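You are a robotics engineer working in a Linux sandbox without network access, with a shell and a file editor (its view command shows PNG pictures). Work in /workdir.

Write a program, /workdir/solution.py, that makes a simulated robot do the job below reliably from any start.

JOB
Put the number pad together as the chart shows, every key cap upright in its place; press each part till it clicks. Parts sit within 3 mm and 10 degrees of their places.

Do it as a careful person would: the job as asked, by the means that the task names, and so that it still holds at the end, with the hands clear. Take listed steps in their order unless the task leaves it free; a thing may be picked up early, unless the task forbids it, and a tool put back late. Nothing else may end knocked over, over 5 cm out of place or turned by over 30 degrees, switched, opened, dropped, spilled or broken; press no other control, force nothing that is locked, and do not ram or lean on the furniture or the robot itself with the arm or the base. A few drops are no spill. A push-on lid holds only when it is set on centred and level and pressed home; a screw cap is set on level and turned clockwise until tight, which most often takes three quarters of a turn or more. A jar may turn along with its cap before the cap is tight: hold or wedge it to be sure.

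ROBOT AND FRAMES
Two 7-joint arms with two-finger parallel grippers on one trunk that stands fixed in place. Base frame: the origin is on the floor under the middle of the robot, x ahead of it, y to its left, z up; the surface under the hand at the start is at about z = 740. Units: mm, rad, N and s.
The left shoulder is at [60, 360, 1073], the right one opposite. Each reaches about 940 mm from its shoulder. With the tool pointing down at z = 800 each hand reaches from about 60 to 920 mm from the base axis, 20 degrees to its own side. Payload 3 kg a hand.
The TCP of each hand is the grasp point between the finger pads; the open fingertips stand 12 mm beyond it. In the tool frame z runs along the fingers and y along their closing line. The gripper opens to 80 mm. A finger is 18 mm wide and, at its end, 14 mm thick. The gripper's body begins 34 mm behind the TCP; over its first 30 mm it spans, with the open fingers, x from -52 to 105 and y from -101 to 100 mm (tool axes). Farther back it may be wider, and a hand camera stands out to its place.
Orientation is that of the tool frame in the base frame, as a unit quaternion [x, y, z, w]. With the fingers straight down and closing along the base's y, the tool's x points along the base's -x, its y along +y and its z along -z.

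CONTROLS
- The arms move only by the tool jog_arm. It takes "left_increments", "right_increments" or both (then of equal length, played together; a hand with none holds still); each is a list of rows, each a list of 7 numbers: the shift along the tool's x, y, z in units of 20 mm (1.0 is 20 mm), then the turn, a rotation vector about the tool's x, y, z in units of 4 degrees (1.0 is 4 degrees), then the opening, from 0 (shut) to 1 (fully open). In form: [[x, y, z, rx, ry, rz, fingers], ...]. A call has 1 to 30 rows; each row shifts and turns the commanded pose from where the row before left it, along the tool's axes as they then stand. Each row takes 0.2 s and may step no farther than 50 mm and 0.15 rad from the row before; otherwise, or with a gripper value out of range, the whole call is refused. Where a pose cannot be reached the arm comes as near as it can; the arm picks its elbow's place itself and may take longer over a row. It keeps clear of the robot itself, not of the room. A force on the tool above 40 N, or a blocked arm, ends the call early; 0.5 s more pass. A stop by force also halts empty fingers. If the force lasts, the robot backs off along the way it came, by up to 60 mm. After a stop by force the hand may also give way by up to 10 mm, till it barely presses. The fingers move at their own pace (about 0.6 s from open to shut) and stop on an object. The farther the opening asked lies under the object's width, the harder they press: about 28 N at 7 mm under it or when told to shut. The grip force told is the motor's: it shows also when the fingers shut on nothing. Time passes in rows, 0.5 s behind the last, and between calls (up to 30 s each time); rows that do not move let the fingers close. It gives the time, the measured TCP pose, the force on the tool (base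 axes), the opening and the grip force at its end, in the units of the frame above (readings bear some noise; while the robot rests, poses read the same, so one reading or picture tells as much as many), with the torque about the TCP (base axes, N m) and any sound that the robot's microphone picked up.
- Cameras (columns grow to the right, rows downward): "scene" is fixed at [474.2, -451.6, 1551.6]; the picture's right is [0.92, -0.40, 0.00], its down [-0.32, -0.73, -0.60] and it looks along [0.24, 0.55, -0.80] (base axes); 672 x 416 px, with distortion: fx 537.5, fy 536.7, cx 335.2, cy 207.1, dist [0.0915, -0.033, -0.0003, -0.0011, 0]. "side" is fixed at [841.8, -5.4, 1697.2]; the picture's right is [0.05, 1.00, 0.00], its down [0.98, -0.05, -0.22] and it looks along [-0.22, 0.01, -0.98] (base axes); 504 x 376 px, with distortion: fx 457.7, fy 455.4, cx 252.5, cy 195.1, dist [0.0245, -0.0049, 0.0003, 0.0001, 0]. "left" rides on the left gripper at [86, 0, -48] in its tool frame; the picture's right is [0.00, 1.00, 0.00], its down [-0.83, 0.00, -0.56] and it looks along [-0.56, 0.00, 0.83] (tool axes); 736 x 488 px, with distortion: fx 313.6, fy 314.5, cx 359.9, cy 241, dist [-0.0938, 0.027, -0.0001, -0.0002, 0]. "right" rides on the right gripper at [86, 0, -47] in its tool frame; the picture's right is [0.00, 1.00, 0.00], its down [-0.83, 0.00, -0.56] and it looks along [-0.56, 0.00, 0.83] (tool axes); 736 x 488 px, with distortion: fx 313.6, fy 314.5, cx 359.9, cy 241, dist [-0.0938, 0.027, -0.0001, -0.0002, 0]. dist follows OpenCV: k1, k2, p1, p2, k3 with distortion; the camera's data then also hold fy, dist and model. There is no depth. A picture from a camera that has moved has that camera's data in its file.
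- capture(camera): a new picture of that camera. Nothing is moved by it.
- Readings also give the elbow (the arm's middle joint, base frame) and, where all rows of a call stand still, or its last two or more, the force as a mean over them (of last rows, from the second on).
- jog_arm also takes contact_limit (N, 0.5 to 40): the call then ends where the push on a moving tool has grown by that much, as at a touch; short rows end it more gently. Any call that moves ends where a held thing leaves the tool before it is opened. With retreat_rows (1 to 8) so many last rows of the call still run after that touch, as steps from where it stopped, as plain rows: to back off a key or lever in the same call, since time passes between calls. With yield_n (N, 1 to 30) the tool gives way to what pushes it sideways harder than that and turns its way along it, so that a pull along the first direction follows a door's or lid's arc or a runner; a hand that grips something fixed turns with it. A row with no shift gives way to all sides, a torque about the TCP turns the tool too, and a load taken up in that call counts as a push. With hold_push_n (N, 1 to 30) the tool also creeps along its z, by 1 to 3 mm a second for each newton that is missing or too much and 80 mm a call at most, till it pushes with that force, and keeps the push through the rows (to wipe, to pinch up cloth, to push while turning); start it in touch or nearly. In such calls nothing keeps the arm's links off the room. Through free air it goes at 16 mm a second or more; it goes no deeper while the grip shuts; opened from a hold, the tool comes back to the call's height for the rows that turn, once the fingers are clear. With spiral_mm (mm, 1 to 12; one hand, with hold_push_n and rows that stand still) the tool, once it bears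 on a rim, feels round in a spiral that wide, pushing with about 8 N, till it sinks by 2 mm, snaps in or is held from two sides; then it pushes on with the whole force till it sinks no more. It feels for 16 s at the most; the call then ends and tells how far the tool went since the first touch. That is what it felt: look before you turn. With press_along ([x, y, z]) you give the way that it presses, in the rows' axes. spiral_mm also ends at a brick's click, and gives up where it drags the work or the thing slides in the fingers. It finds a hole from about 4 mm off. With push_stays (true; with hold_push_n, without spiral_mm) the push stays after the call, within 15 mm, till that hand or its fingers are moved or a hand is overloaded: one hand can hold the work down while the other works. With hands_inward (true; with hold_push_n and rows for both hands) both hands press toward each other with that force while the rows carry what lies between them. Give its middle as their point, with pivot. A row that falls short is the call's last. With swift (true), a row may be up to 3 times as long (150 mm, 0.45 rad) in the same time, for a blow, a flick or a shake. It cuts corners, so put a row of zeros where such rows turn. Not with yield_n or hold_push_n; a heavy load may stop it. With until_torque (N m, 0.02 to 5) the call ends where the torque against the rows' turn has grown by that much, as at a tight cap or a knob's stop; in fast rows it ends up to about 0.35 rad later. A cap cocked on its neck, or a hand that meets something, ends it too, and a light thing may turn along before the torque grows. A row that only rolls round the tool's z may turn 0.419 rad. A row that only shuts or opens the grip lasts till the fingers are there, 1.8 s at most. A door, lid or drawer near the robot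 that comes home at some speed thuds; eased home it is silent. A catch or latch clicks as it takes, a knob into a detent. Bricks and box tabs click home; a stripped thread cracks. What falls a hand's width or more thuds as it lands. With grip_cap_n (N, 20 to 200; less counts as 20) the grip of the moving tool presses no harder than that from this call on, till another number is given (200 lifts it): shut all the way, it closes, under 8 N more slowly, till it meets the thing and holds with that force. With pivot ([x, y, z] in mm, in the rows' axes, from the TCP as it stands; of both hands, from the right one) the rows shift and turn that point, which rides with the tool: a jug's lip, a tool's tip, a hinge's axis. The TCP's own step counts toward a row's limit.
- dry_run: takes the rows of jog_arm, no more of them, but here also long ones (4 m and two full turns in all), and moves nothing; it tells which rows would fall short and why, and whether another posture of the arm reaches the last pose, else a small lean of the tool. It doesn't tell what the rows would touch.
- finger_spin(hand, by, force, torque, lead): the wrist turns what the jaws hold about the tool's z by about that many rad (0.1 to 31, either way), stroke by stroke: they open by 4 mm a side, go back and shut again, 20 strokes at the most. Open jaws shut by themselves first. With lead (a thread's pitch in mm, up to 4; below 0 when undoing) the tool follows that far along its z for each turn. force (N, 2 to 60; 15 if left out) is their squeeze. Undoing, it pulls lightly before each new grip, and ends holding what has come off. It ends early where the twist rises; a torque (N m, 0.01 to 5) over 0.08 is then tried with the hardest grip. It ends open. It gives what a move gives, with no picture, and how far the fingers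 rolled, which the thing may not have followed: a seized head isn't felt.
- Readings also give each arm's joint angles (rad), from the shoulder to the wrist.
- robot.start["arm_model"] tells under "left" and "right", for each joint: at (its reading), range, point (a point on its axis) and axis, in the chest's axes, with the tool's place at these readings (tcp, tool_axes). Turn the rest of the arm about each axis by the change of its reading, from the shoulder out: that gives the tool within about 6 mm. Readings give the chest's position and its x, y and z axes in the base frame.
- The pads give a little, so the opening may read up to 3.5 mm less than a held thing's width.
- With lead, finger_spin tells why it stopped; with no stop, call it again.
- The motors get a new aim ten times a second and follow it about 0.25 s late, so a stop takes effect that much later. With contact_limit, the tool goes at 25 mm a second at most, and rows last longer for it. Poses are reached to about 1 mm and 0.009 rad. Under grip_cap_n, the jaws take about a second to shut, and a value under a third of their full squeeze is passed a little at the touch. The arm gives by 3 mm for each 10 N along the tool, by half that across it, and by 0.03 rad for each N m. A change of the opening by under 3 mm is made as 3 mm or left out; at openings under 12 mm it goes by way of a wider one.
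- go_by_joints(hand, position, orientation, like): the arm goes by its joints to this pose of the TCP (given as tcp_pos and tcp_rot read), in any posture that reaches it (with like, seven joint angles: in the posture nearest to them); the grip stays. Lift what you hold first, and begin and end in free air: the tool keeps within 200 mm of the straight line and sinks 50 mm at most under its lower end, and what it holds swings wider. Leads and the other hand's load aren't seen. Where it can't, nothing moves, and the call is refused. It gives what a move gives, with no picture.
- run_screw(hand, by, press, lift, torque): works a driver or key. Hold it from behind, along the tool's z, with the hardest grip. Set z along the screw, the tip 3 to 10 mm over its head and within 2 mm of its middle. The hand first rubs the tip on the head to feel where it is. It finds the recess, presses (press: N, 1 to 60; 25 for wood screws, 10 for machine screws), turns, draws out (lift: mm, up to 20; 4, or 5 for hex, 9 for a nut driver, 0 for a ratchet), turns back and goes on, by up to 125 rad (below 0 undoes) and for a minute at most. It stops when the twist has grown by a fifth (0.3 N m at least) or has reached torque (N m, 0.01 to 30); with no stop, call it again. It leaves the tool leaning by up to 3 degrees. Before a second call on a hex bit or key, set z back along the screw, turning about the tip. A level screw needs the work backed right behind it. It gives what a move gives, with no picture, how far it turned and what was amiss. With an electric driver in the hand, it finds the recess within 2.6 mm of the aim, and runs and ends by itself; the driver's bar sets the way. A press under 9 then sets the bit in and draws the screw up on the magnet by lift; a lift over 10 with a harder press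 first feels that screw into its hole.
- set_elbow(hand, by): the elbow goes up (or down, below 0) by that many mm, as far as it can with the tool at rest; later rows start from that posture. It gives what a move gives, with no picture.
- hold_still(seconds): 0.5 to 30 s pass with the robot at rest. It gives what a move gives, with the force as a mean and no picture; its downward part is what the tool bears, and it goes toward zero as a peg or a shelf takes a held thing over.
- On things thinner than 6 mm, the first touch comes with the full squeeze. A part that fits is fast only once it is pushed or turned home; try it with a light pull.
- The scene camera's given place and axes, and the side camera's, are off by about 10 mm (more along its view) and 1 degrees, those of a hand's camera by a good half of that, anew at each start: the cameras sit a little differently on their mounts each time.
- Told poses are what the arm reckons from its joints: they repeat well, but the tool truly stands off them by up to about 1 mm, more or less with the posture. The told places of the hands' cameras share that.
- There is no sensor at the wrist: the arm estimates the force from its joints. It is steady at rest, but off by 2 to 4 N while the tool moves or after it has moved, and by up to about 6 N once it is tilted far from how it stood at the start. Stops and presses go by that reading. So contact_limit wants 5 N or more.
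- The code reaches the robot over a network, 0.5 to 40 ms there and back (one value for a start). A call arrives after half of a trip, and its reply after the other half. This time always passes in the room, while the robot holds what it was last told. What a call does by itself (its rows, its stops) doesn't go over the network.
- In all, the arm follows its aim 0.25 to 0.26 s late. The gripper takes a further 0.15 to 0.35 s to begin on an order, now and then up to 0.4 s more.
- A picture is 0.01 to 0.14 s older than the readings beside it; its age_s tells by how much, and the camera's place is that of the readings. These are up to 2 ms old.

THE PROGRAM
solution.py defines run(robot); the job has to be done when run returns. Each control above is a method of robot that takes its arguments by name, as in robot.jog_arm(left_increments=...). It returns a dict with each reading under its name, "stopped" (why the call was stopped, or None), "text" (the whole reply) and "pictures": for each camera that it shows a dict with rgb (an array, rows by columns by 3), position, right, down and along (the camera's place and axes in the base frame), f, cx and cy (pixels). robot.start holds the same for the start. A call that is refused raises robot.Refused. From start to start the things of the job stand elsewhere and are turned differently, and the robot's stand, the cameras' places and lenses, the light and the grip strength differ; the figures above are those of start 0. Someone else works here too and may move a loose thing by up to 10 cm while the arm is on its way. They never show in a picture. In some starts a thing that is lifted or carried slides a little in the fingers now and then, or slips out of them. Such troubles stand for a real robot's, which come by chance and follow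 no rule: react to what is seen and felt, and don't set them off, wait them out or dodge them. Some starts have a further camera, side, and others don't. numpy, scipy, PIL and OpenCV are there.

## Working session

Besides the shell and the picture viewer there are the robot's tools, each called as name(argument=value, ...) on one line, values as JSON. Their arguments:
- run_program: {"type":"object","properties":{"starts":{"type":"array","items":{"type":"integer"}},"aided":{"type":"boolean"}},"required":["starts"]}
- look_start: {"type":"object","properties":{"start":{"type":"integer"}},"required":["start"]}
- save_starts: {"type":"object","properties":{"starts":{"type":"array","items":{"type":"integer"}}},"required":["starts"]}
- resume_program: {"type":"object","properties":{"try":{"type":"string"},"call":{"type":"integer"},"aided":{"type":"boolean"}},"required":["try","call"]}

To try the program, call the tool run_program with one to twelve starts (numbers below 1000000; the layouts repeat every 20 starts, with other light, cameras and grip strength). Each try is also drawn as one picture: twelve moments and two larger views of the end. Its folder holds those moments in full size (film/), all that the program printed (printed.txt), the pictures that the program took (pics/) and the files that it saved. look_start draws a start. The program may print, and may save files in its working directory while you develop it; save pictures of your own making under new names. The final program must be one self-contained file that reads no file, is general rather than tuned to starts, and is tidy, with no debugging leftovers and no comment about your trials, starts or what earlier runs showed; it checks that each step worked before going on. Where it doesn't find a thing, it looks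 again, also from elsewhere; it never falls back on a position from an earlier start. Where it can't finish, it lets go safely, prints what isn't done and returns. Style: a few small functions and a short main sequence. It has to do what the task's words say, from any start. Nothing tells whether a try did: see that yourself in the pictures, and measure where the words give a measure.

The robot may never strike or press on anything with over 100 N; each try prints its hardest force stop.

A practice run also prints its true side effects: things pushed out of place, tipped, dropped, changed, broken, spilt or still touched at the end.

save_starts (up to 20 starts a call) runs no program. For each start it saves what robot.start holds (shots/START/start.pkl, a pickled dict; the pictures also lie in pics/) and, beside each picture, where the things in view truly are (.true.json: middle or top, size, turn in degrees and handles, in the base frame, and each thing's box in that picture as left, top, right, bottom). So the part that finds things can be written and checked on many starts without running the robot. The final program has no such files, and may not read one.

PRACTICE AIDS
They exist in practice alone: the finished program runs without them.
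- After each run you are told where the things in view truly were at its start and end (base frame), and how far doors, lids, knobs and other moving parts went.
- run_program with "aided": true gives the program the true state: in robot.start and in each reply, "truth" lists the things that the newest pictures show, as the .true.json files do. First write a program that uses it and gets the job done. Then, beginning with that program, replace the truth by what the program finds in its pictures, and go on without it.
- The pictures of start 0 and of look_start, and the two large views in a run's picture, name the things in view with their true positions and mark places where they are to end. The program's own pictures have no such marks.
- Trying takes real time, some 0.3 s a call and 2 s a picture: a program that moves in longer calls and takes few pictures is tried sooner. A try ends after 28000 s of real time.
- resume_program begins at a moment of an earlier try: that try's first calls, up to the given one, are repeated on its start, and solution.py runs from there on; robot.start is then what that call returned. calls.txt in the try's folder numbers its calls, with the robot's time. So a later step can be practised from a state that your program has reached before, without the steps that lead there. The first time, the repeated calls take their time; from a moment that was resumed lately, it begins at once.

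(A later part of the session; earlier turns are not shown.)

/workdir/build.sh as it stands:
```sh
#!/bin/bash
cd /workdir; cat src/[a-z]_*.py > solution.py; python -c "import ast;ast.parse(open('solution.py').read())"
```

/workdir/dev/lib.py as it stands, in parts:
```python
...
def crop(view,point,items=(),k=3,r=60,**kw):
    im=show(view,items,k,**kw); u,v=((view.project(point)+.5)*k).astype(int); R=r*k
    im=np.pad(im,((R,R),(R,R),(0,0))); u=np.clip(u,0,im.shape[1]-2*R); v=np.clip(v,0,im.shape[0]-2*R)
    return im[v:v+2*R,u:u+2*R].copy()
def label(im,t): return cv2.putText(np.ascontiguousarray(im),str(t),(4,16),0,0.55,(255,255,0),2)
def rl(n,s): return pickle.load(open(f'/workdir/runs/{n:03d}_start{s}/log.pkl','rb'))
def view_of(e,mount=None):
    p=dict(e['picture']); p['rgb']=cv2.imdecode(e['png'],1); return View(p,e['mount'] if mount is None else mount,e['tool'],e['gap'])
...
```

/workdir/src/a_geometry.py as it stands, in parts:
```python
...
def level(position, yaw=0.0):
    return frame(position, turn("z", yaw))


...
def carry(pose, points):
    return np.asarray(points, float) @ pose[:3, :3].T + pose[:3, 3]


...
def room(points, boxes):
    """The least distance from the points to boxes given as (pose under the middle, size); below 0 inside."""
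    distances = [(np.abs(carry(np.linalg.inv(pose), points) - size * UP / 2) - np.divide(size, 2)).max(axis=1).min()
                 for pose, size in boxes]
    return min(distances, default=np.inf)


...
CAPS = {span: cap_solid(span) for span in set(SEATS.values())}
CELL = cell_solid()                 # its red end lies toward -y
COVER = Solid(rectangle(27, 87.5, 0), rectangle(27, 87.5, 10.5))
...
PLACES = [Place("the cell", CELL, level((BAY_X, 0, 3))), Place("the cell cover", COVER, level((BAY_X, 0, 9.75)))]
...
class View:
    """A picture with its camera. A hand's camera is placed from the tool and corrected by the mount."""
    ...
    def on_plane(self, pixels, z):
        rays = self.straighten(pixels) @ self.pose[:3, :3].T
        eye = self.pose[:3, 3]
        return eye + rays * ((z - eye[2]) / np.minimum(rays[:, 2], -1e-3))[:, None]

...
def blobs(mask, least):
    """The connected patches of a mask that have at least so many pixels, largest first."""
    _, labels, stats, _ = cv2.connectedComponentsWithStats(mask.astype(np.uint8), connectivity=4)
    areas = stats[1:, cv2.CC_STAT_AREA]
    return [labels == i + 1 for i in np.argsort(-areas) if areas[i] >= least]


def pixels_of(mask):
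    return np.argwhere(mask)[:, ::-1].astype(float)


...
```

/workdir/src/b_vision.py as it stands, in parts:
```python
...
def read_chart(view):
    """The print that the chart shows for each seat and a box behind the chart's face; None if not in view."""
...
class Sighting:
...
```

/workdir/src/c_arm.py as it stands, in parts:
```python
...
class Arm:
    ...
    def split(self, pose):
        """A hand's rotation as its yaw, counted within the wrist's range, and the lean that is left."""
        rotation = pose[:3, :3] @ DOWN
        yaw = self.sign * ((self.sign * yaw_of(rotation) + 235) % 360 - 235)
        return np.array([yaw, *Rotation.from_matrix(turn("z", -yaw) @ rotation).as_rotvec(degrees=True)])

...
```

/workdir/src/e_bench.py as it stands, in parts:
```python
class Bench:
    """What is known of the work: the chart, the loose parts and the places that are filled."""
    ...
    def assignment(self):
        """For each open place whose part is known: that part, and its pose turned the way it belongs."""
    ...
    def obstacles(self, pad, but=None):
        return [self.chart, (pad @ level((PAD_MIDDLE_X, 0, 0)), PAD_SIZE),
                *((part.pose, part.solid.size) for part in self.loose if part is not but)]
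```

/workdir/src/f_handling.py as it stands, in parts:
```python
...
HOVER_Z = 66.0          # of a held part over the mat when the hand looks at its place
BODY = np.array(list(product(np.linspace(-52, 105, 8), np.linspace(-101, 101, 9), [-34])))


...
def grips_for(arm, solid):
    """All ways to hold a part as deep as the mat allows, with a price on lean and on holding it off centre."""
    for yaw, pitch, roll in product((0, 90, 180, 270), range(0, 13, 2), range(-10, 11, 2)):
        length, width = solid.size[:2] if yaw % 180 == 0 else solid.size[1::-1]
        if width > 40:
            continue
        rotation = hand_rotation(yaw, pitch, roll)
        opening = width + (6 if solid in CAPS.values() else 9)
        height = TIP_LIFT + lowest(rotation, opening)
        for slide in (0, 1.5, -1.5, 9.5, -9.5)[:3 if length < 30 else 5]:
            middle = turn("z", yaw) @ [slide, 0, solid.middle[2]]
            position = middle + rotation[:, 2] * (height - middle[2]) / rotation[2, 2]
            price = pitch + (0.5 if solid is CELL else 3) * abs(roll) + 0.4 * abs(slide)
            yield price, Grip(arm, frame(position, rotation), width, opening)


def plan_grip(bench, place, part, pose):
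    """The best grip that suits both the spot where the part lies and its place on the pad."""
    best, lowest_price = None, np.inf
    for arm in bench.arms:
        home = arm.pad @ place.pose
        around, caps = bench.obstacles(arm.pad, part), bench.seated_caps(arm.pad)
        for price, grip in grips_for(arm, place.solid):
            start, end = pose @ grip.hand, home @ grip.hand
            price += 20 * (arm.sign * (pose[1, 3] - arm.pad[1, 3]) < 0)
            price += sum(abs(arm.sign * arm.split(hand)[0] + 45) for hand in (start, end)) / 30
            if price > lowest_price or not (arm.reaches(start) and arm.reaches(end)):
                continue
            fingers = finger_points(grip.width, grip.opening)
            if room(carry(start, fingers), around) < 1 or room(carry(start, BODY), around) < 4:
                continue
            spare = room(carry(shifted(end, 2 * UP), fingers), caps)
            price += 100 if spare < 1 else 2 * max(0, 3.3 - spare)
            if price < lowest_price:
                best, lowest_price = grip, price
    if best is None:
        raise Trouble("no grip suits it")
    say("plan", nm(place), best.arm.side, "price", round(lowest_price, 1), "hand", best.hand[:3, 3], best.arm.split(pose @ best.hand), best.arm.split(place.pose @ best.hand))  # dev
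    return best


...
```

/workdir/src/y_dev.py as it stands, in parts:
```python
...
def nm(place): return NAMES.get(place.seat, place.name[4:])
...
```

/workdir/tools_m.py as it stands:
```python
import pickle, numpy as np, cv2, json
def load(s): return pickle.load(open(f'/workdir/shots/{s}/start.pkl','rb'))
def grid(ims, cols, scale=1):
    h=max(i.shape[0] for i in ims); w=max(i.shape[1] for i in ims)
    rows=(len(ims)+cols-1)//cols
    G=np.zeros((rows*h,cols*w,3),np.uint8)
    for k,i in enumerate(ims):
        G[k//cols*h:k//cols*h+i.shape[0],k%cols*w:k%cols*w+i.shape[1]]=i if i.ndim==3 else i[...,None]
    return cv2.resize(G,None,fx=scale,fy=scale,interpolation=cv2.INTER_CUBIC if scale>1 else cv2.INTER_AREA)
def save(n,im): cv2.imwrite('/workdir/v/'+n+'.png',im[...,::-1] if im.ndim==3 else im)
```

View /workdir/v/a.png

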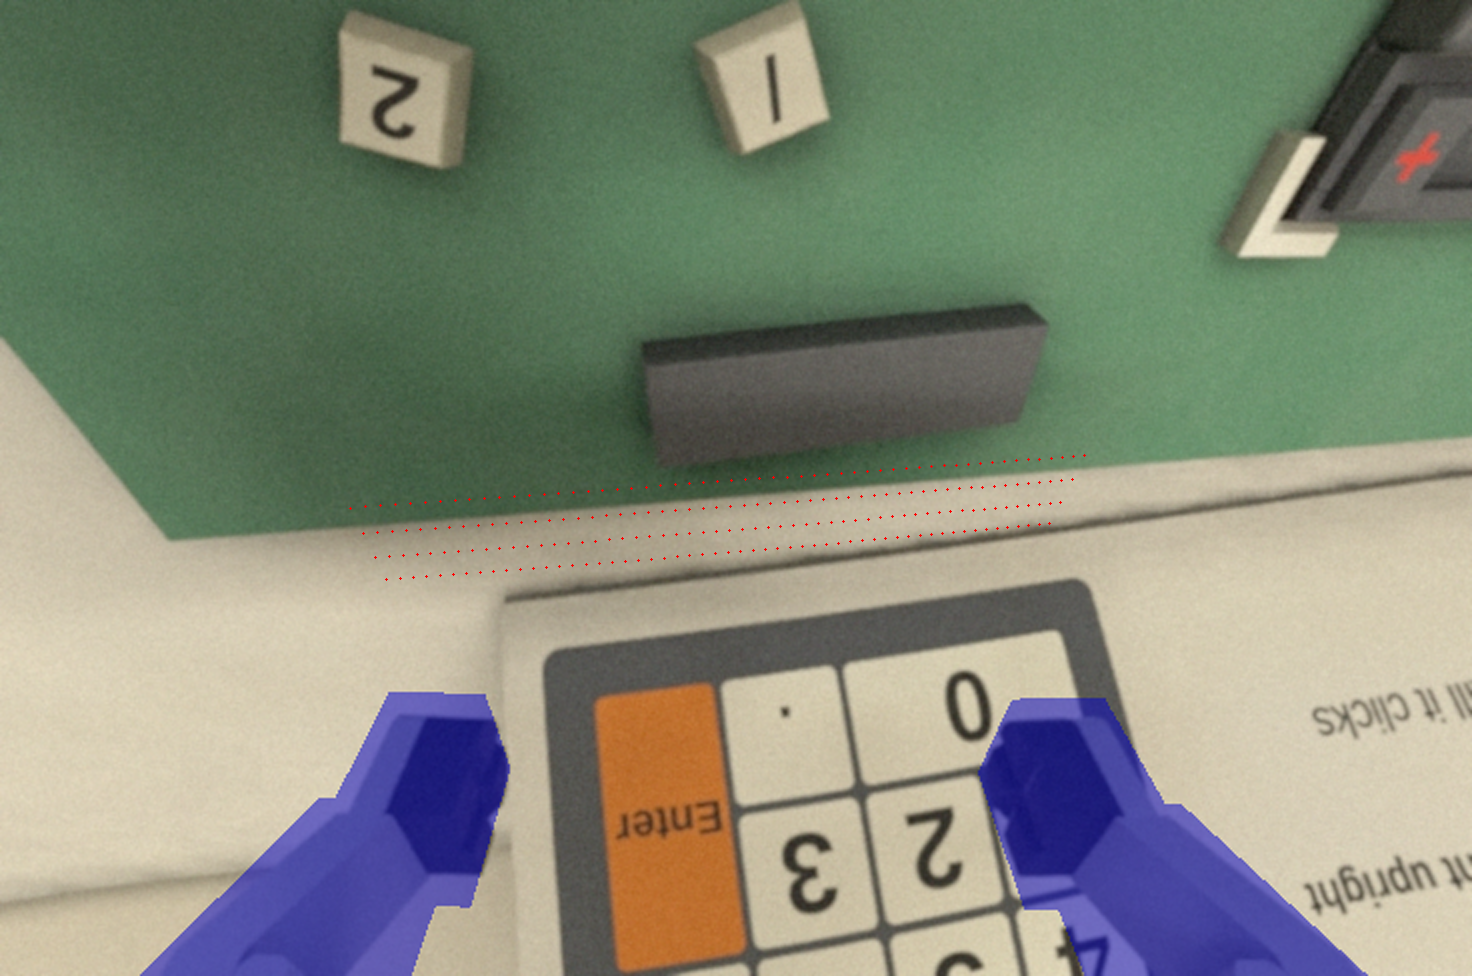

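View /workdir/v/b.png

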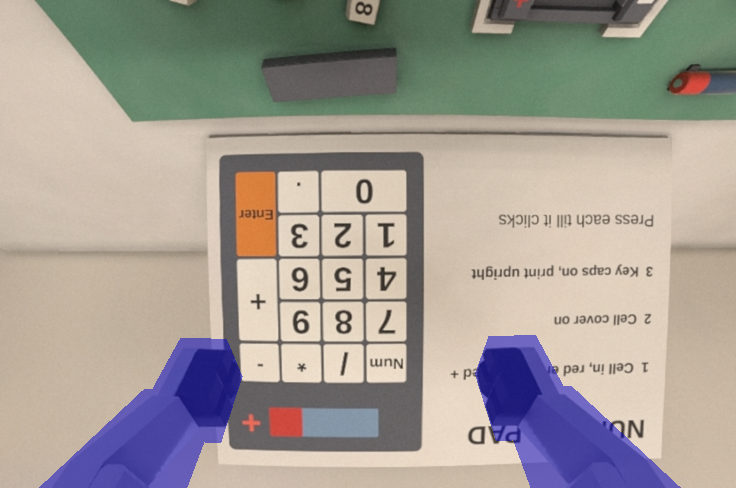

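```bash
cd /workdir; ls shots/0 shots/0/pics | head -30; python - <<'E'
import json,glob
f=sorted(glob.glob('/workdir/shots/0/**/*scene*.true.json',recursive=True))[0]
d=json.load(open(f)); print(str(d)[:1500])
for s in range(20):
    f=sorted(glob.glob(f'/workdir/shots/{s}/**/*scene*.true.json',recursive=True))[0]
    d=json.load(open(f)); d=d if isinstance(d,list) else d.get('things',d)
    print(s,[(t.get('name'),t.get('middle',t.get('top')),t.get('turn_deg',t.get('turn'))) for t in d if 'cap' not in t.get('name','')])
E
```

```text
shots/0:
pics
start.pkl

shots/0/pics:
000_left.json
000_left.png
000_left.true.json
000_right.json
000_right.png
000_right.true.json
000_scene.json
000_scene.png
000_scene.true.json
000_side.json
000_side.png
000_side.true.json
{'time_s': 0.0, 'things': [{'name': 'penlight cell', 'centre': [849.0, 135.0, 757.0], 'size': [50.0, 14.0, 14.0], 'yaw': -90.0, 'tilt': 0, 'foot_top_z': [750.0, 764.0], 'box': [384, 162, 403, 185]}, {'name': 'cell cover', 'centre': [849.0, -135.0, 755.0], 'size': [88.0, 27.0, 11.0], 'yaw': -86.0, 'tilt': 0, 'foot_top_z': [750.0, 761.0], 'box': [446, 263, 493, 315]}, {'name': 'key cap', 'centre': [672.0, 168.0, 755.0], 'size': [18.0, 18.0, 10.0], 'yaw': -92.0, 'tilt': 0, 'foot_top_z': [750.0, 760.0]}, {'name': 'key cap', 'centre': [789.0, -157.0, 755.0], 'size': [18.0, 18.0, 10.0], 'yaw': -68.0, 'tilt': 0, 'foot_top_z': [750.0, 760.0], 'box': [436, 304, 451, 321]}, {'name': 'key cap', 'centre': [674.0, 222.0, 755.0], 'size': [18.0, 18.0, 10.0], 'yaw': -68.0, 'tilt': 0, 'foot_top_z': [750.0, 760.0], 'box': [286, 165, 299, 177]}, {'name': 'key cap', 'centre': [787.0, 226.0, 755.0], 'size': [18.0, 18.0, 10.0], 'yaw': -85.0, 'tilt': 0, 'foot_top_z': [750.0, 760.0], 'box': [339, 147, 351, 158]}, {'name': 'key cap', 'centre':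 [728.0, 113.0, 755.0], 'size': [18.0, 18.0, 10.0], 'yaw': -89.0, 'tilt': 0, 'foot_top_z': [750.0, 760.0], 'box': [335, 197, 347, 208]}, {'name': 'key cap', 'centre': [734.0, -100.0, 755.0], 'size': [18.0, 18.0, 10.0], 'yaw': 6.0, 'tilt': 0, 'foot_top_z': [750.0, 760.0], 'box': [389, 288, 404, 303]}, {'name': 'key cap', 'centre': [673.0, 110.0, 755.0], 'size': [18.0, 18.0, 10.0], 'yaw': -101.0, 'tilt': 0, 'foot_top_z': [750.0, 760.0]}, {'name': 'key cap', 'centr
0 [('penlight cell', None, None), ('cell cover', None, None)]
1 [('penlight cell', None, None), ('cell cover', None, None)]
2 [('penlight cell', None, None), ('cell cover', None, None)]
3 [('penlight cell', None, None), ('cell cover', None, None)]
4 [('penlight cell', None, None), ('cell cover', None, None)]
5 [('penlight cell', None, None), ('cell cover', None, None)]
6 [('penlight cell', None, None), ('cell cover', None, None)]
7 [('penlight cell', None, None), ('cell cover', None, None)]
8 [('penlight cell', None, None), ('cell cover', None, None)]
9 [('penlight cell', None, None), ('cell cover', None, None)]
10 [('penlight cell', None, None), ('cell cover', None, None)]
11 [('penlight cell', None, None), ('cell cover', None, None)]
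12 [('penlight cell', None, None), ('cell cover', None, None)]
13 [('penlight cell', None, None), ('cell cover', None, None)]
14 [('penlight cell', None, None), ('cell cover', None, None)]
15 [('penlight cell', None, None), ('cell cover', None, None)]
16 [('penlight cell', None, None), ('cell cover', None, None)]
17 [('penlight cell', None, None), ('cell cover', None, None)]
18 [('penlight cell', None, None), ('cell cover', None, None)]
19 [('penlight cell', None, None), ('cell cover', None, None)]
```

```bash
cd /workdir; cat > dev/t10.py <<'E'
from lib import *
ims=[]
for s in range(20):
    st=load(s); out=[]
    for cam in ('scene','side'):
        if cam not in st['pictures']: continue
        v=View(st['pictures'][cam]); red,green,blue=np.moveaxis(v.rgb,2,0)
        B=blobs((red > 70) & (blue < 0.55 * red) & (green > 0.35 * red) & (green < 0.8 * red),15)
        ch=[v.on_plane([pixels_of(b).mean(0)],803)[0] for b in B]; ch=[c for c in ch if 900<c[0]<1020 and -260<c[1]<-100]
        cp=[v.on_plane([pixels_of(b).mean(0)],757)[0] for b in B]; cp=[c for c in cp if np.hypot(c[0]-673,c[1]+101)<45]
        if ch and cp: out.append((cam,(ch[0]-cp[0]+[673,-101,0])[:2].round()))
    print(s,out)
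    v=View(st['pictures']['scene']); ims.append(label(crop(v,np.array([900,0,760.]),k=1,r=130,gamma=1),s))
save('a',grid(ims,7))
E
cd dev; python t10.py
```

```text
0 [('scene', array([ 953., -186.])), ('side', array([ 949., -187.]))]
1 [('scene', array([ 963., -181.])), ('side', array([ 964., -185.]))]
2 [('scene', array([ 940., -171.])), ('side', array([ 944., -174.]))]
3 [('scene', array([ 949., -217.])), ('side', array([ 948., -207.]))]
4 [('scene', array([ 959., -163.])), ('side', array([ 959., -161.]))]
5 [('scene', array([ 951., -180.])), ('side', array([ 955., -175.]))]
6 [('scene', array([ 948., -174.])), ('side', array([ 944., -176.]))]
7 [('scene', array([ 947., -159.])), ('side', array([ 947., -166.]))]
8 [('side', array([ 944., -175.]))]
9 [('scene', array([ 958., -224.])), ('side', array([ 947., -216.]))]
10 [('scene', array([ 957., -162.])), ('side', array([ 955., -150.]))]
11 [('scene', array([ 928., -148.])), ('side', array([ 957., -155.]))]
12 [('scene', array([ 962., -211.])), ('side', array([ 958., -213.]))]
13 [('scene', array([ 969., -196.])), ('side', array([ 963., -194.]))]
14 []
15 [('scene', array([ 970., -183.])), ('side', array([ 974., -183.]))]
16 [('scene', array([ 975., -193.])), ('side', array([ 967., -186.]))]
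17 [('scene', array([ 947., -153.])), ('side', array([ 955., -151.]))]
18 [('scene', array([ 946., -175.])), ('side', array([ 950., -183.]))]
19 [('scene', array([ 965., -180.])), ('side', array([ 962., -187.]))]
```

View /workdir/v/a.png

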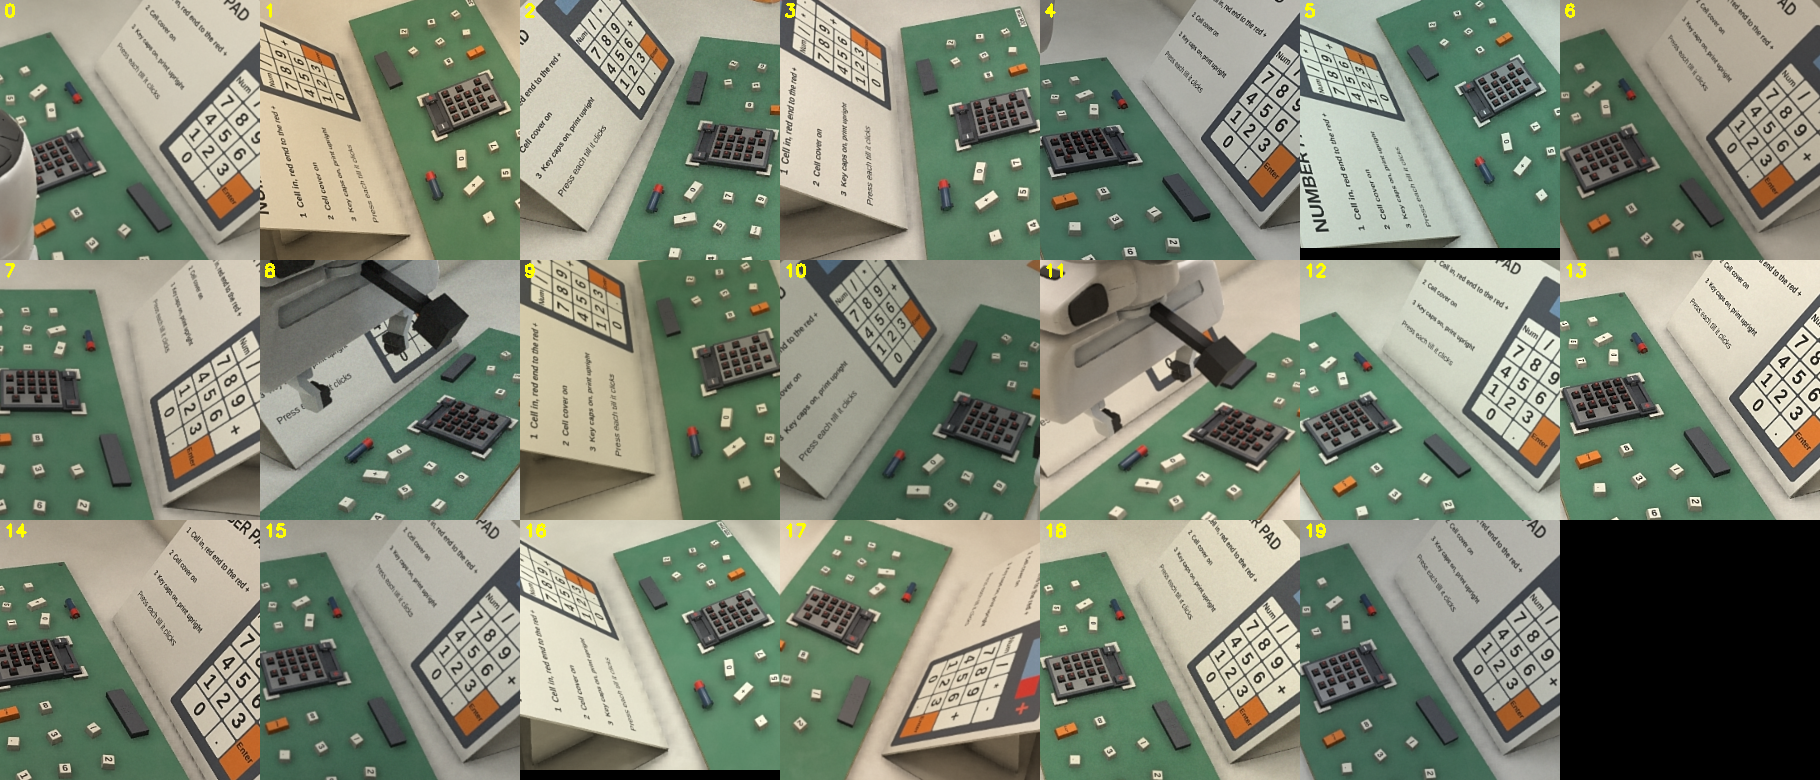

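```bash
cd /workdir; python - <<'E'
p='src/f_handling.py'; s=open(p).read()
s=s.replace('''BODY = np.array(list(product(np.linspace(-52, 105, 8), np.linspace(-101, 101, 9), [-34])))
''','''BODY = np.array([*product((-38, 0, 38), np.linspace(-101, 101, 9), [-34]),
                 *product((-52, 60, 82, 105), (-28, 0, 28), [-34])])
''')
s=s.replace('''            if room(carry(start, fingers), around) < 1 or room(carry(start, BODY), around) < 4:
                continue
''','''            beside, above = room(carry(start, fingers), around), room(carry(start, BODY), around)
            if beside < 0.5 or above < -3:
                continue
            price += 3 * max(0, 4 - beside) + 4 * max(0, 7 - above)
''')
s=s.replace("opening = width + (6 if solid in CAPS.values() else 9)","opening = width + (6 if solid in CAPS.values() else 8)")
s=s.replace('''best.arm.split(place.pose @ best.hand))  # dev''','''best.arm.split(place.pose @ best.hand), "body", round(room(carry(pose @ best.hand, BODY), bench.obstacles(best.arm.pad, part)), 1))  # dev''')
open(p,'w').write(s)
E
cat > dev/t8.py <<'E'
from lib import *
class R: start=load(1)
for s in range(1,7):
    b=Bench(R); L=rl(14,s)
    for a in b.arms: a.pad=level((729.6,4.6,750))
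    b.prints,b.chart=[read_chart(view_of(e)) for e in L if e['tag']=='chart'][-1]
    b.loose=[Sighting(CELL,level((849,135,750)),1),Sighting(COVER,level((849,-135,750),4),1)]
    for pl in PLACES[:2]:
        try: plan_grip(b,pl,*b.assignment()[pl])
        except Trouble as e: print(nm(pl),e)
E
cd dev; python t8.py
```

```text
plan cell left price 8.0 hand [-1.79  0.   17.16] [-90.  10.  -0.  -0.] [-90.  10.  -0.  -0.] body 13.3
plan cell cover right price 29.1 hand [-1.73 -0.43 17.57] [94.   -8.   -2.   -0.14] [90.   -8.   -2.   -0.14] body 19.0
plan cell left price 8.0 hand [-1.79  0.   17.16] [-90.  10.  -0.  -0.] [-90.  10.  -0.  -0.] body 24.4
plan cell cover right price 33.1 hand [-2.3   0.   18.29] [ 94. -10.   0.  -0.] [ 90. -10.   0.   0.] body 8.9
plan cell left price 19.7 hand [-1.79  0.   17.16] [-90.  10.  -0.  -0.] [-90.  10.  -0.  -0.] body 4.1
plan cell cover right price 33.1 hand [-2.3   0.   18.29] [ 94. -10.   0.  -0.] [ 90. -10.   0.   0.] body 10.1
plan cell left price 8.0 hand [-1.79  0.   17.16] [-90.  10.  -0.  -0.] [-90.  10.  -0.  -0.] body 24.4
plan cell cover right price 29.1 hand [-1.73 -0.43 17.57] [94.   -8.   -2.   -0.14] [90.   -8.   -2.   -0.14] body 18.8
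plan cell left price 8.0 hand [-1.79  0.   17.16] [-90.  10.  -0.  -0.] [-90.  10.  -0.  -0.] body 24.4
plan cell cover right price 29.7 hand [-1.73  1.07 17.57] [94.   -8.   -2.   -0.14] [90.   -8.   -2.   -0.14] body 7.0
plan cell left price 8.0 hand [-1.79  0.   17.16] [-90.  10.  -0.  -0.] [-90.  10.  -0.  -0.] body 24.4
plan cell cover right price 33.1 hand [-2.3   0.   18.29] [ 94. -10.   0.  -0.] [ 90. -10.   0.   0.] body 9.9
```

```bash
cd /workdir; python - <<'E'
p='src/f_handling.py'; s=open(p).read()
s=s.replace('''        for slide in (0, 1.5, -1.5, 9.5, -9.5)[:3 if length < 30 else 5]:
''','''        for slide in (slide for slide in (0, 1.5, -1.5, 9.5, -9.5, 18, -18) if abs(slide) < 0.3 * length):
''')
s=s.replace("price = pitch + (0.5 if solid is CELL else 3) * abs(roll) + 0.4 * abs(slide)","price = pitch + 0.4 * abs(slide) + (0.5 * abs(roll) if solid is CELL else 2 * abs(roll) + 0.5 * roll ** 2)")
s=s.replace("range(-10, 11, 2)):\n        length","range(-10, 11)):\n        length")
open(p,'w').write(s)
E
./build.sh; cd dev; python t8.py
```

```text
plan cell left price 7.5 hand [-1.55  0.   16.76] [-90.   9.  -0.  -0.] [-90.   9.  -0.  -0.] body 11.3
plan cell cover right price 45.1 hand [-1.34 -2.66 17.76] [ 94.    -5.98 -11.99  -0.63] [ 90.    -5.98 -11.99  -0.63] body 11.9
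plan cell left price 7.5 hand [-1.55  0.   16.76] [-90.   9.  -0.  -0.] [-90.   9.  -0.  -0.] body 24.4
plan cell cover right price 62.2 hand [-1.98  1.5  17.78] [94. -9.  0. -0.] [90. -9.  0.  0.] body 7.1
plan cell left price 19.7 hand [-1.79  0.   17.16] [-90.  10.  -0.  -0.] [-90.  10.  -0.  -0.] body 4.1
plan cell cover right price 59.7 hand [-1.73 -0.43 17.57] [94.   -8.   -2.   -0.14] [90.   -8.   -2.   -0.14] body 5.4
plan cell left price 7.5 hand [-1.55  0.   16.76] [-90.   9.  -0.  -0.] [-90.   9.  -0.  -0.] body 24.4
plan cell cover right price 45.1 hand [-1.34 -2.66 17.76] [ 94.    -5.98 -11.99  -0.63] [ 90.    -5.98 -11.99  -0.63] body 11.1
plan cell left price 7.5 hand [-1.55  0.   16.76] [-90.   9.  -0.  -0.] [-90.   9.  -0.  -0.] body 24.4
plan cell cover right price 53.7 hand [-1.73  1.07 17.57] [94.   -8.   -2.   -0.14] [90.   -8.   -2.   -0.14] body 7.0
plan cell left price 7.5 hand [-1.55  0.   16.76] [-90.   9.  -0.  -0.] [-90.   9.  -0.  -0.] body 24.4
plan cell cover right price 60.7 hand [-1.73  1.07 17.57] [94.   -8.   -2.   -0.14] [90.   -8.   -2.   -0.14] body 5.3
```

run_program(starts=[1,2])

```text
start 1: the program ran to its end; ended at 701 s after 540 calls; force stops 0; side effects: none; picture: runs/015_start1/film.png
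truly, at the start (base frame, mm): penlight cell middle [849.0, 135.0, 757.0], turned -90.0 degrees; cell cover middle [849.0, -135.0, 755.0], turned -86.0 degrees; key cap middle [672.0, 168.0, 755.0], turned -92.0 degrees; key cap middle [789.0, -157.0, 755.0], turned -68.0 degrees; key cap middle [674.0, 222.0, 755.0], turned -68.0 degrees; key cap middle [787.0, 226.0, 755.0], turned -85.0 degrees; key cap middle [728.0, 113.0, 755.0], turned -89.0 degrees; key cap middle [734.0, -100.0, 755.0], turned 6.0 degrees; key cap middle [673.0, 110.0, 755.0], turned -101.0 degrees; key cap middle [729.0, 227.0, 755.0], turned -82.0 degrees; key cap middle [730.0, 169.0, 755.0], turned -112.0 degrees; key cap middle [729.0, -216.0, 755.0], turned -10.0 degrees; key cap middle [673.0, -216.0, 755.0], turned -75.0 degrees; key cap middle [790.0, -215.0, 755.0], turned -108.0 degrees; key cap middle [731.0, -157.0, 755.0], turned -74.0 degrees; wide key cap middle [790.0, 111.0, 755.0], turned -109.0 degrees
truly, at the end (base frame, mm): penlight cell middle [849.0, 136.0, 757.0], turned -90.0 degrees; cell cover middle [798.0, 17.0, 767.0], turned -90.0 degrees; key cap middle [769.0, 34.0, 776.0], turned -90.0 degrees; key cap middle [769.0, 15.0, 776.0], turned -93.0 degrees; key cap middle [769.0, -4.0, 776.0], turned -89.0 degrees; key cap middle [769.0, -23.0, 776.0], turned -88.0 degrees; key cap middle [750.0, 34.0, 776.0], turned -89.0 degrees; key cap middle [750.0, 15.0, 776.0], turned -92.0 degrees; key cap middle [750.0, -4.0, 776.0], turned -86.0 degrees; key cap middle [731.0, 34.0, 776.0], turned -90.0 degrees; key cap middle [731.0, 15.0, 776.0], turned -88.0 degrees; key cap middle [731.0, -4.0, 776.0], turned -90.0 degrees; key cap middle [721.0, -279.0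, 755.0], turned -73.0 degrees; key cap middle [712.0, 15.0, 776.0], turned -90.0 degrees; key cap middle [712.0, -4.0, 776.0], turned -93.0 degrees; wide key cap middle [693.0, 25.0, 776.0], turned 92.0 degrees
3] gap 16.8 17.3 t 673.4 
   . r [709.9, 15.2, 828.4] [87. -0.  0.] err [-1.1 -0.2 -1. ] F [-0.5, -0.2, -1.7] gap 16.8 17.7 t 675.5 
   # picture 92 hover
hover [-0.01  0.03 -0.    0.72  0.  ] 0.68 gap 16.8
   stem 2 [0.52 2.14] 1.0
pad shift [0.52 2.14]
   . r [712.1, 17.0, 810.1] [87.  0. -0.] err [ 0.6 -0.6  0.5] F [0.0, 0.1, -1.4] gap 16.8 17.9 t 676.4 
   . r [711.7, 17.8, 802.1] [87.  0.  0.] err [ 0.2  0.2 -0.5] F [1.3, -0.8, -1.2] gap 16.8 18.1 t 677.1 
   . r [711.4, 17.8, 799.9] [87.  0.  0.] err [-0.1  0.2  0.3] F [-0.2, -0.7, -2.2] gap 16.8 17.8 t 678.2 
   . r [711.4, 17.6, 798.8] [87. -0.  0.] err [-0.1  0.  -0.1] F [0.1, 0.4, -0.8] gap 16.8 17.3 t 679.1 
   . r [711.5, 17.6, 793.7] [87. -0.  0.] err [-0.   0.  12.1] F [2.2, -0.8, -0.4] gap 16.8 17.7 t 681.5 stopped in row 9 (right hand): the force on the tool changed by as much as was asked; the 
down [ 0.01 -0.01  8.1   0.13  0.33]
   . r [711.5, 17.6, 793.7] [87. -0.  0.] err  F [2.0, -0.3, -0.6] gap 22.7 0.1 t 683.2 
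   . r [711.5, 17.6, 808.7] [87. -0.  0.] err [0.  0.  0.2] F [-1.1, 1.0, -2.6] gap 22.7 0.1 t 684.1 
   . r [711.0, 17.7, 829.1] [87.  0.  0.] err [-0.5  0.1 -0.3] F [-0.2, 0.3, -2.1] gap 22.7 0.1 t 685.0 
   # picture 93 landed
landed [ 0.6  -1.6   0.   -1.33  0.  ] 0.7 clicks 0
   . r [724.5, 23.3, 816.1] [87. -8. -8.] err [ 0.7 -0.4  0.5] F [0.9, 0.9, 0.2] gap 0.6 0.1 t 686.3 
   . r [723.1, 23.5, 806.0] [87. -8. -8.] err [-0.7 -0.2 -0.6] F [1.4, 0.8, -1.7] gap 0.6 0.1 t 687.2 
   . r [724.8, 24.2, 797.2] [87. -8. -8.] err [ 1.   0.5 21.6] F [0.6, 1.1, 1.3] gap 0.6 0.0 t 690.1 stopped in row 12 (right hand): the force on the tool changed by as much as was asked; the
press 9 [ 1.04  0.5  -0.45] 0
   . r [724.4, 24.4, 795.7] [87. -8. -8.] err [ 0.6  0.7 20.1] F [1.6, 1.3, 2.0] gap 0.3 0.1 t 692.8 stopped in row 11 (right hand): the force on the tool changed by as much as was asked; the
press 18 [ 0.64  0.7  -1.95] 0
   . r [724.5, 24.1, 795.7] [87. -8. -8.] err [ 0.7  0.4 20.1] F [0.6, -1.0, 3.0] gap 0.3 0.1 t 696.3 stopped in row 14 (right hand): the force on the tool changed by as much as was asked; the heard: snap
press 30 [ 0.74  0.4  -1.95] 1
   . r [723.2, 23.9, 809.4] [87. -8. -8.] err [-1.3 -0.2 -3.1] F [-0.5, -0.6, -1.9] gap 0.6 0.1 t 697.2 
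OK 2 697.2 593.2
   . r [723.4, 23.9, 823.2] [87. -8. -8.] err [-1.1 -0.2 -1.9] F [0.9, -0.5, -1.5] gap 0.6 0.1 t 698.0 
   . r [498.8, -339.6, 980.2] [-0.  0.  0.] err [-1.2  0.4  0.2] F [-0.2, 0.1, -0.3] gap 0.6 0.1 t 701.2

start 2: the program ran to its end; ended at 708 s after 574 calls; force stops 0; side effects: none; picture: runs/015_start2/film.png
truly, at the start (base frame, mm): penlight cell middle [849.0, 135.0, 757.0], turned -90.0 degrees; cell cover middle [849.0, -135.0, 755.0], turned -86.0 degrees; key cap middle [672.0, 168.0, 755.0], turned -92.0 degrees; key cap middle [789.0, -157.0, 755.0], turned -68.0 degrees; key cap middle [674.0, 222.0, 755.0], turned -68.0 degrees; key cap middle [787.0, 226.0, 755.0], turned -85.0 degrees; key cap middle [728.0, 113.0, 755.0], turned -89.0 degrees; key cap middle [733.0, -100.0, 755.0], turned 6.0 degrees; key cap middle [673.0, 110.0, 755.0], turned -101.0 degrees; key cap middle [729.0, 227.0, 755.0], turned -82.0 degrees; key cap middle [730.0, 169.0, 755.0], turned -112.0 degrees; key cap middle [729.0, -216.0, 755.0], turned -10.0 degrees; key cap middle [673.0, -216.0, 755.0], turned -75.0 degrees; key cap middle [790.0, -215.0, 755.0], turned -108.0 degrees; key cap middle [731.0, -157.0, 755.0], turned -74.0 degrees; wide key cap middle [790.0, 111.0, 755.0], turned -109.0 degrees
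truly, at the end (base frame, mm): penlight cell middle [797.0, 4.0, 760.0], turned -90.0 degrees; cell cover middle [797.0, 4.0, 765.0], turned -90.0 degrees; key cap middle [769.0, 33.0, 776.0], turned -91.0 degrees; key cap middle [769.0, 14.0, 776.0], turned -90.0 degrees; key cap middle [769.0, -5.0, 776.0], turned -92.0 degrees; key cap middle [769.0, -25.0, 776.0], turned -91.0 degrees; key cap middle [750.0, 33.0, 776.0], turned -91.0 degrees; key cap middle [750.0, 14.0, 776.0], turned -93.0 degrees; key cap middle [750.0, -5.0, 776.0], turned -94.0 degrees; key cap middle [731.0, 33.0, 776.0], turned -92.0 degrees; key cap middle [731.0, 14.0, 776.0], turned -89.0 degrees; key cap middle [731.0, -5.0, 776.0], turned -87.0 degrees; key cap middle [712.0, 33.0, 776.0], turned -93.0 degrees; key cap middle [711.0, 14.0, 776.0], turned -90.0 degrees; key cap middle [711.0, -5.0, 776.0], turned -90.0 degrees; wide key cap middle [692.0, 23.0, 776.0], turned -90.0 degrees
.0, 763.9] [71. -0.  0.] err  F [0.8, -1.0, 3.2] gap 16.4 18.2 t 682.2 
   # picture 97 grip
grip [-0.63 -0.05  0.    1.7   0.  ] 0.86 gap 16.4
   . r [789.7, -215.0, 808.4] [71. -0.  0.] err [0.3 0.7 0.3] F [-0.4, -0.7, 0.1] gap 16.4 17.9 t 683.2 
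   . r [710.3, 14.8, 830.1] [88. -0. -0.] err [-0.6 -0.4  0.2] F [0.9, 0.2, 0.9] gap 16.4 18.1 t 685.4 
   # picture 98 hover
hover [ 0.04 -0.   -0.   -1.5   0.  ] 0.7 gap 16.4
   stem 2 [ 0.46 -0.87] 1.0
pad shift [ 0.46 -0.87]
   . r [711.3, 14.4, 809.6] [88. -0.  1.] err [-0.1  0.1 -0.5] F [1.6, -0.8, 1.2] gap 16.4 17.9 t 686.6 
   . r [711.4, 14.3, 803.8] [88. -0. -0.] err [-0.  -0.   0.7] F [1.2, -1.0, 0.4] gap 16.4 17.5 t 687.3 
   . r [711.5, 14.2, 800.1] [88. -0.  0.] err [ 0.1 -0.1  0. ] F [0.5, -0.3, -0.6] gap 16.4 18.0 t 688.4 
   . r [711.5, 14.4, 799.1] [88. -0.  0.] err [ 0.1  0.1 -0.3] F [1.1, -0.3, 0.1] gap 16.4 17.8 t 689.3 
   . r [711.7, 14.2, 793.3] [88. -0.  0.] err [ 0.3 -0.1 11.2] F [0.9, -0.1, 1.0] gap 16.4 17.5 t 691.8 stopped in row 10 (right hand): the force on the tool changed by as much as was asked; the
down [ 0.3  -0.21  7.2  -0.51  0.28]
   . r [711.7, 14.2, 793.4] [88. -0.  0.] err  F [0.9, 0.1, 0.5] gap 22.3 0.1 t 693.5 
   . r [710.8, 14.1, 807.2] [88. -0.  0.] err [-0.9 -0.1 -0.8] F [1.6, 0.0, -0.7] gap 22.3 0.1 t 694.5 
   . r [711.5, 14.2, 831.1] [88. -0. -0.] err [ 0.1 -0.1  1.2] F [1.0, 0.1, -0.6] gap 22.3 0.1 t 695.4 
   # picture 99 landed
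landed [ 0.09 -0.87  0.   -0.43  0.  ] 0.66 clicks 0
   . r [723.6, 20.5, 815.1] [88. -8. -8.] err [ 0.4  0.2 -0. ] F [0.2, -0.5, 0.3] gap 0.9 0.1 t 696.7 
   . r [722.6, 20.6, 805.9] [88. -8. -8.] err [-0.6  0.3 -0.2] F [1.2, -0.7, -0.2] gap 0.9 0.1 t 697.6 
   . r [723.1, 20.8, 796.7] [88. -8. -8.] err [-0.1  0.5 21.6] F [-1.8, -2.0, 2.7] gap 0.0 19.2 t 700.4 stopped in row 12 (right hand): the force on the tool changed by as much as was asked; the
press 9 [-0.09  0.51 -0.45] 0
   . r [722.5, 20.7, 795.2] [88. -8. -8.] err [-0.7  0.4 20.1] F [-4.6, -2.5, 4.4] gap 0.0 19.7 t 703.0 stopped in row 10 (right hand): the force on the tool changed by as much as was asked; the heard: snap
press 18 [-0.69  0.41 -1.95] 1
   . r [723.1, 20.6, 810.3] [88. -8. -8.] err [ 0.6 -0.1 -1.7] F [0.2, 0.9, -1.5] gap 0.0 19.6 t 703.9 
OK 2 703.9 609.1
   . r [723.1, 20.6, 823.5] [88. -8. -8.] err [ 0.6 -0.1 -1.6] F [0.5, 0.1, -0.4] gap 0.0 19.4 t 704.6 
   . r [502.3, -340.2, 980.4] [0. 0. 0.] err [ 2.3 -0.2  0.4] F [0.3, -1.3, 0.4] gap 0.0 19.7 t 708.5
```

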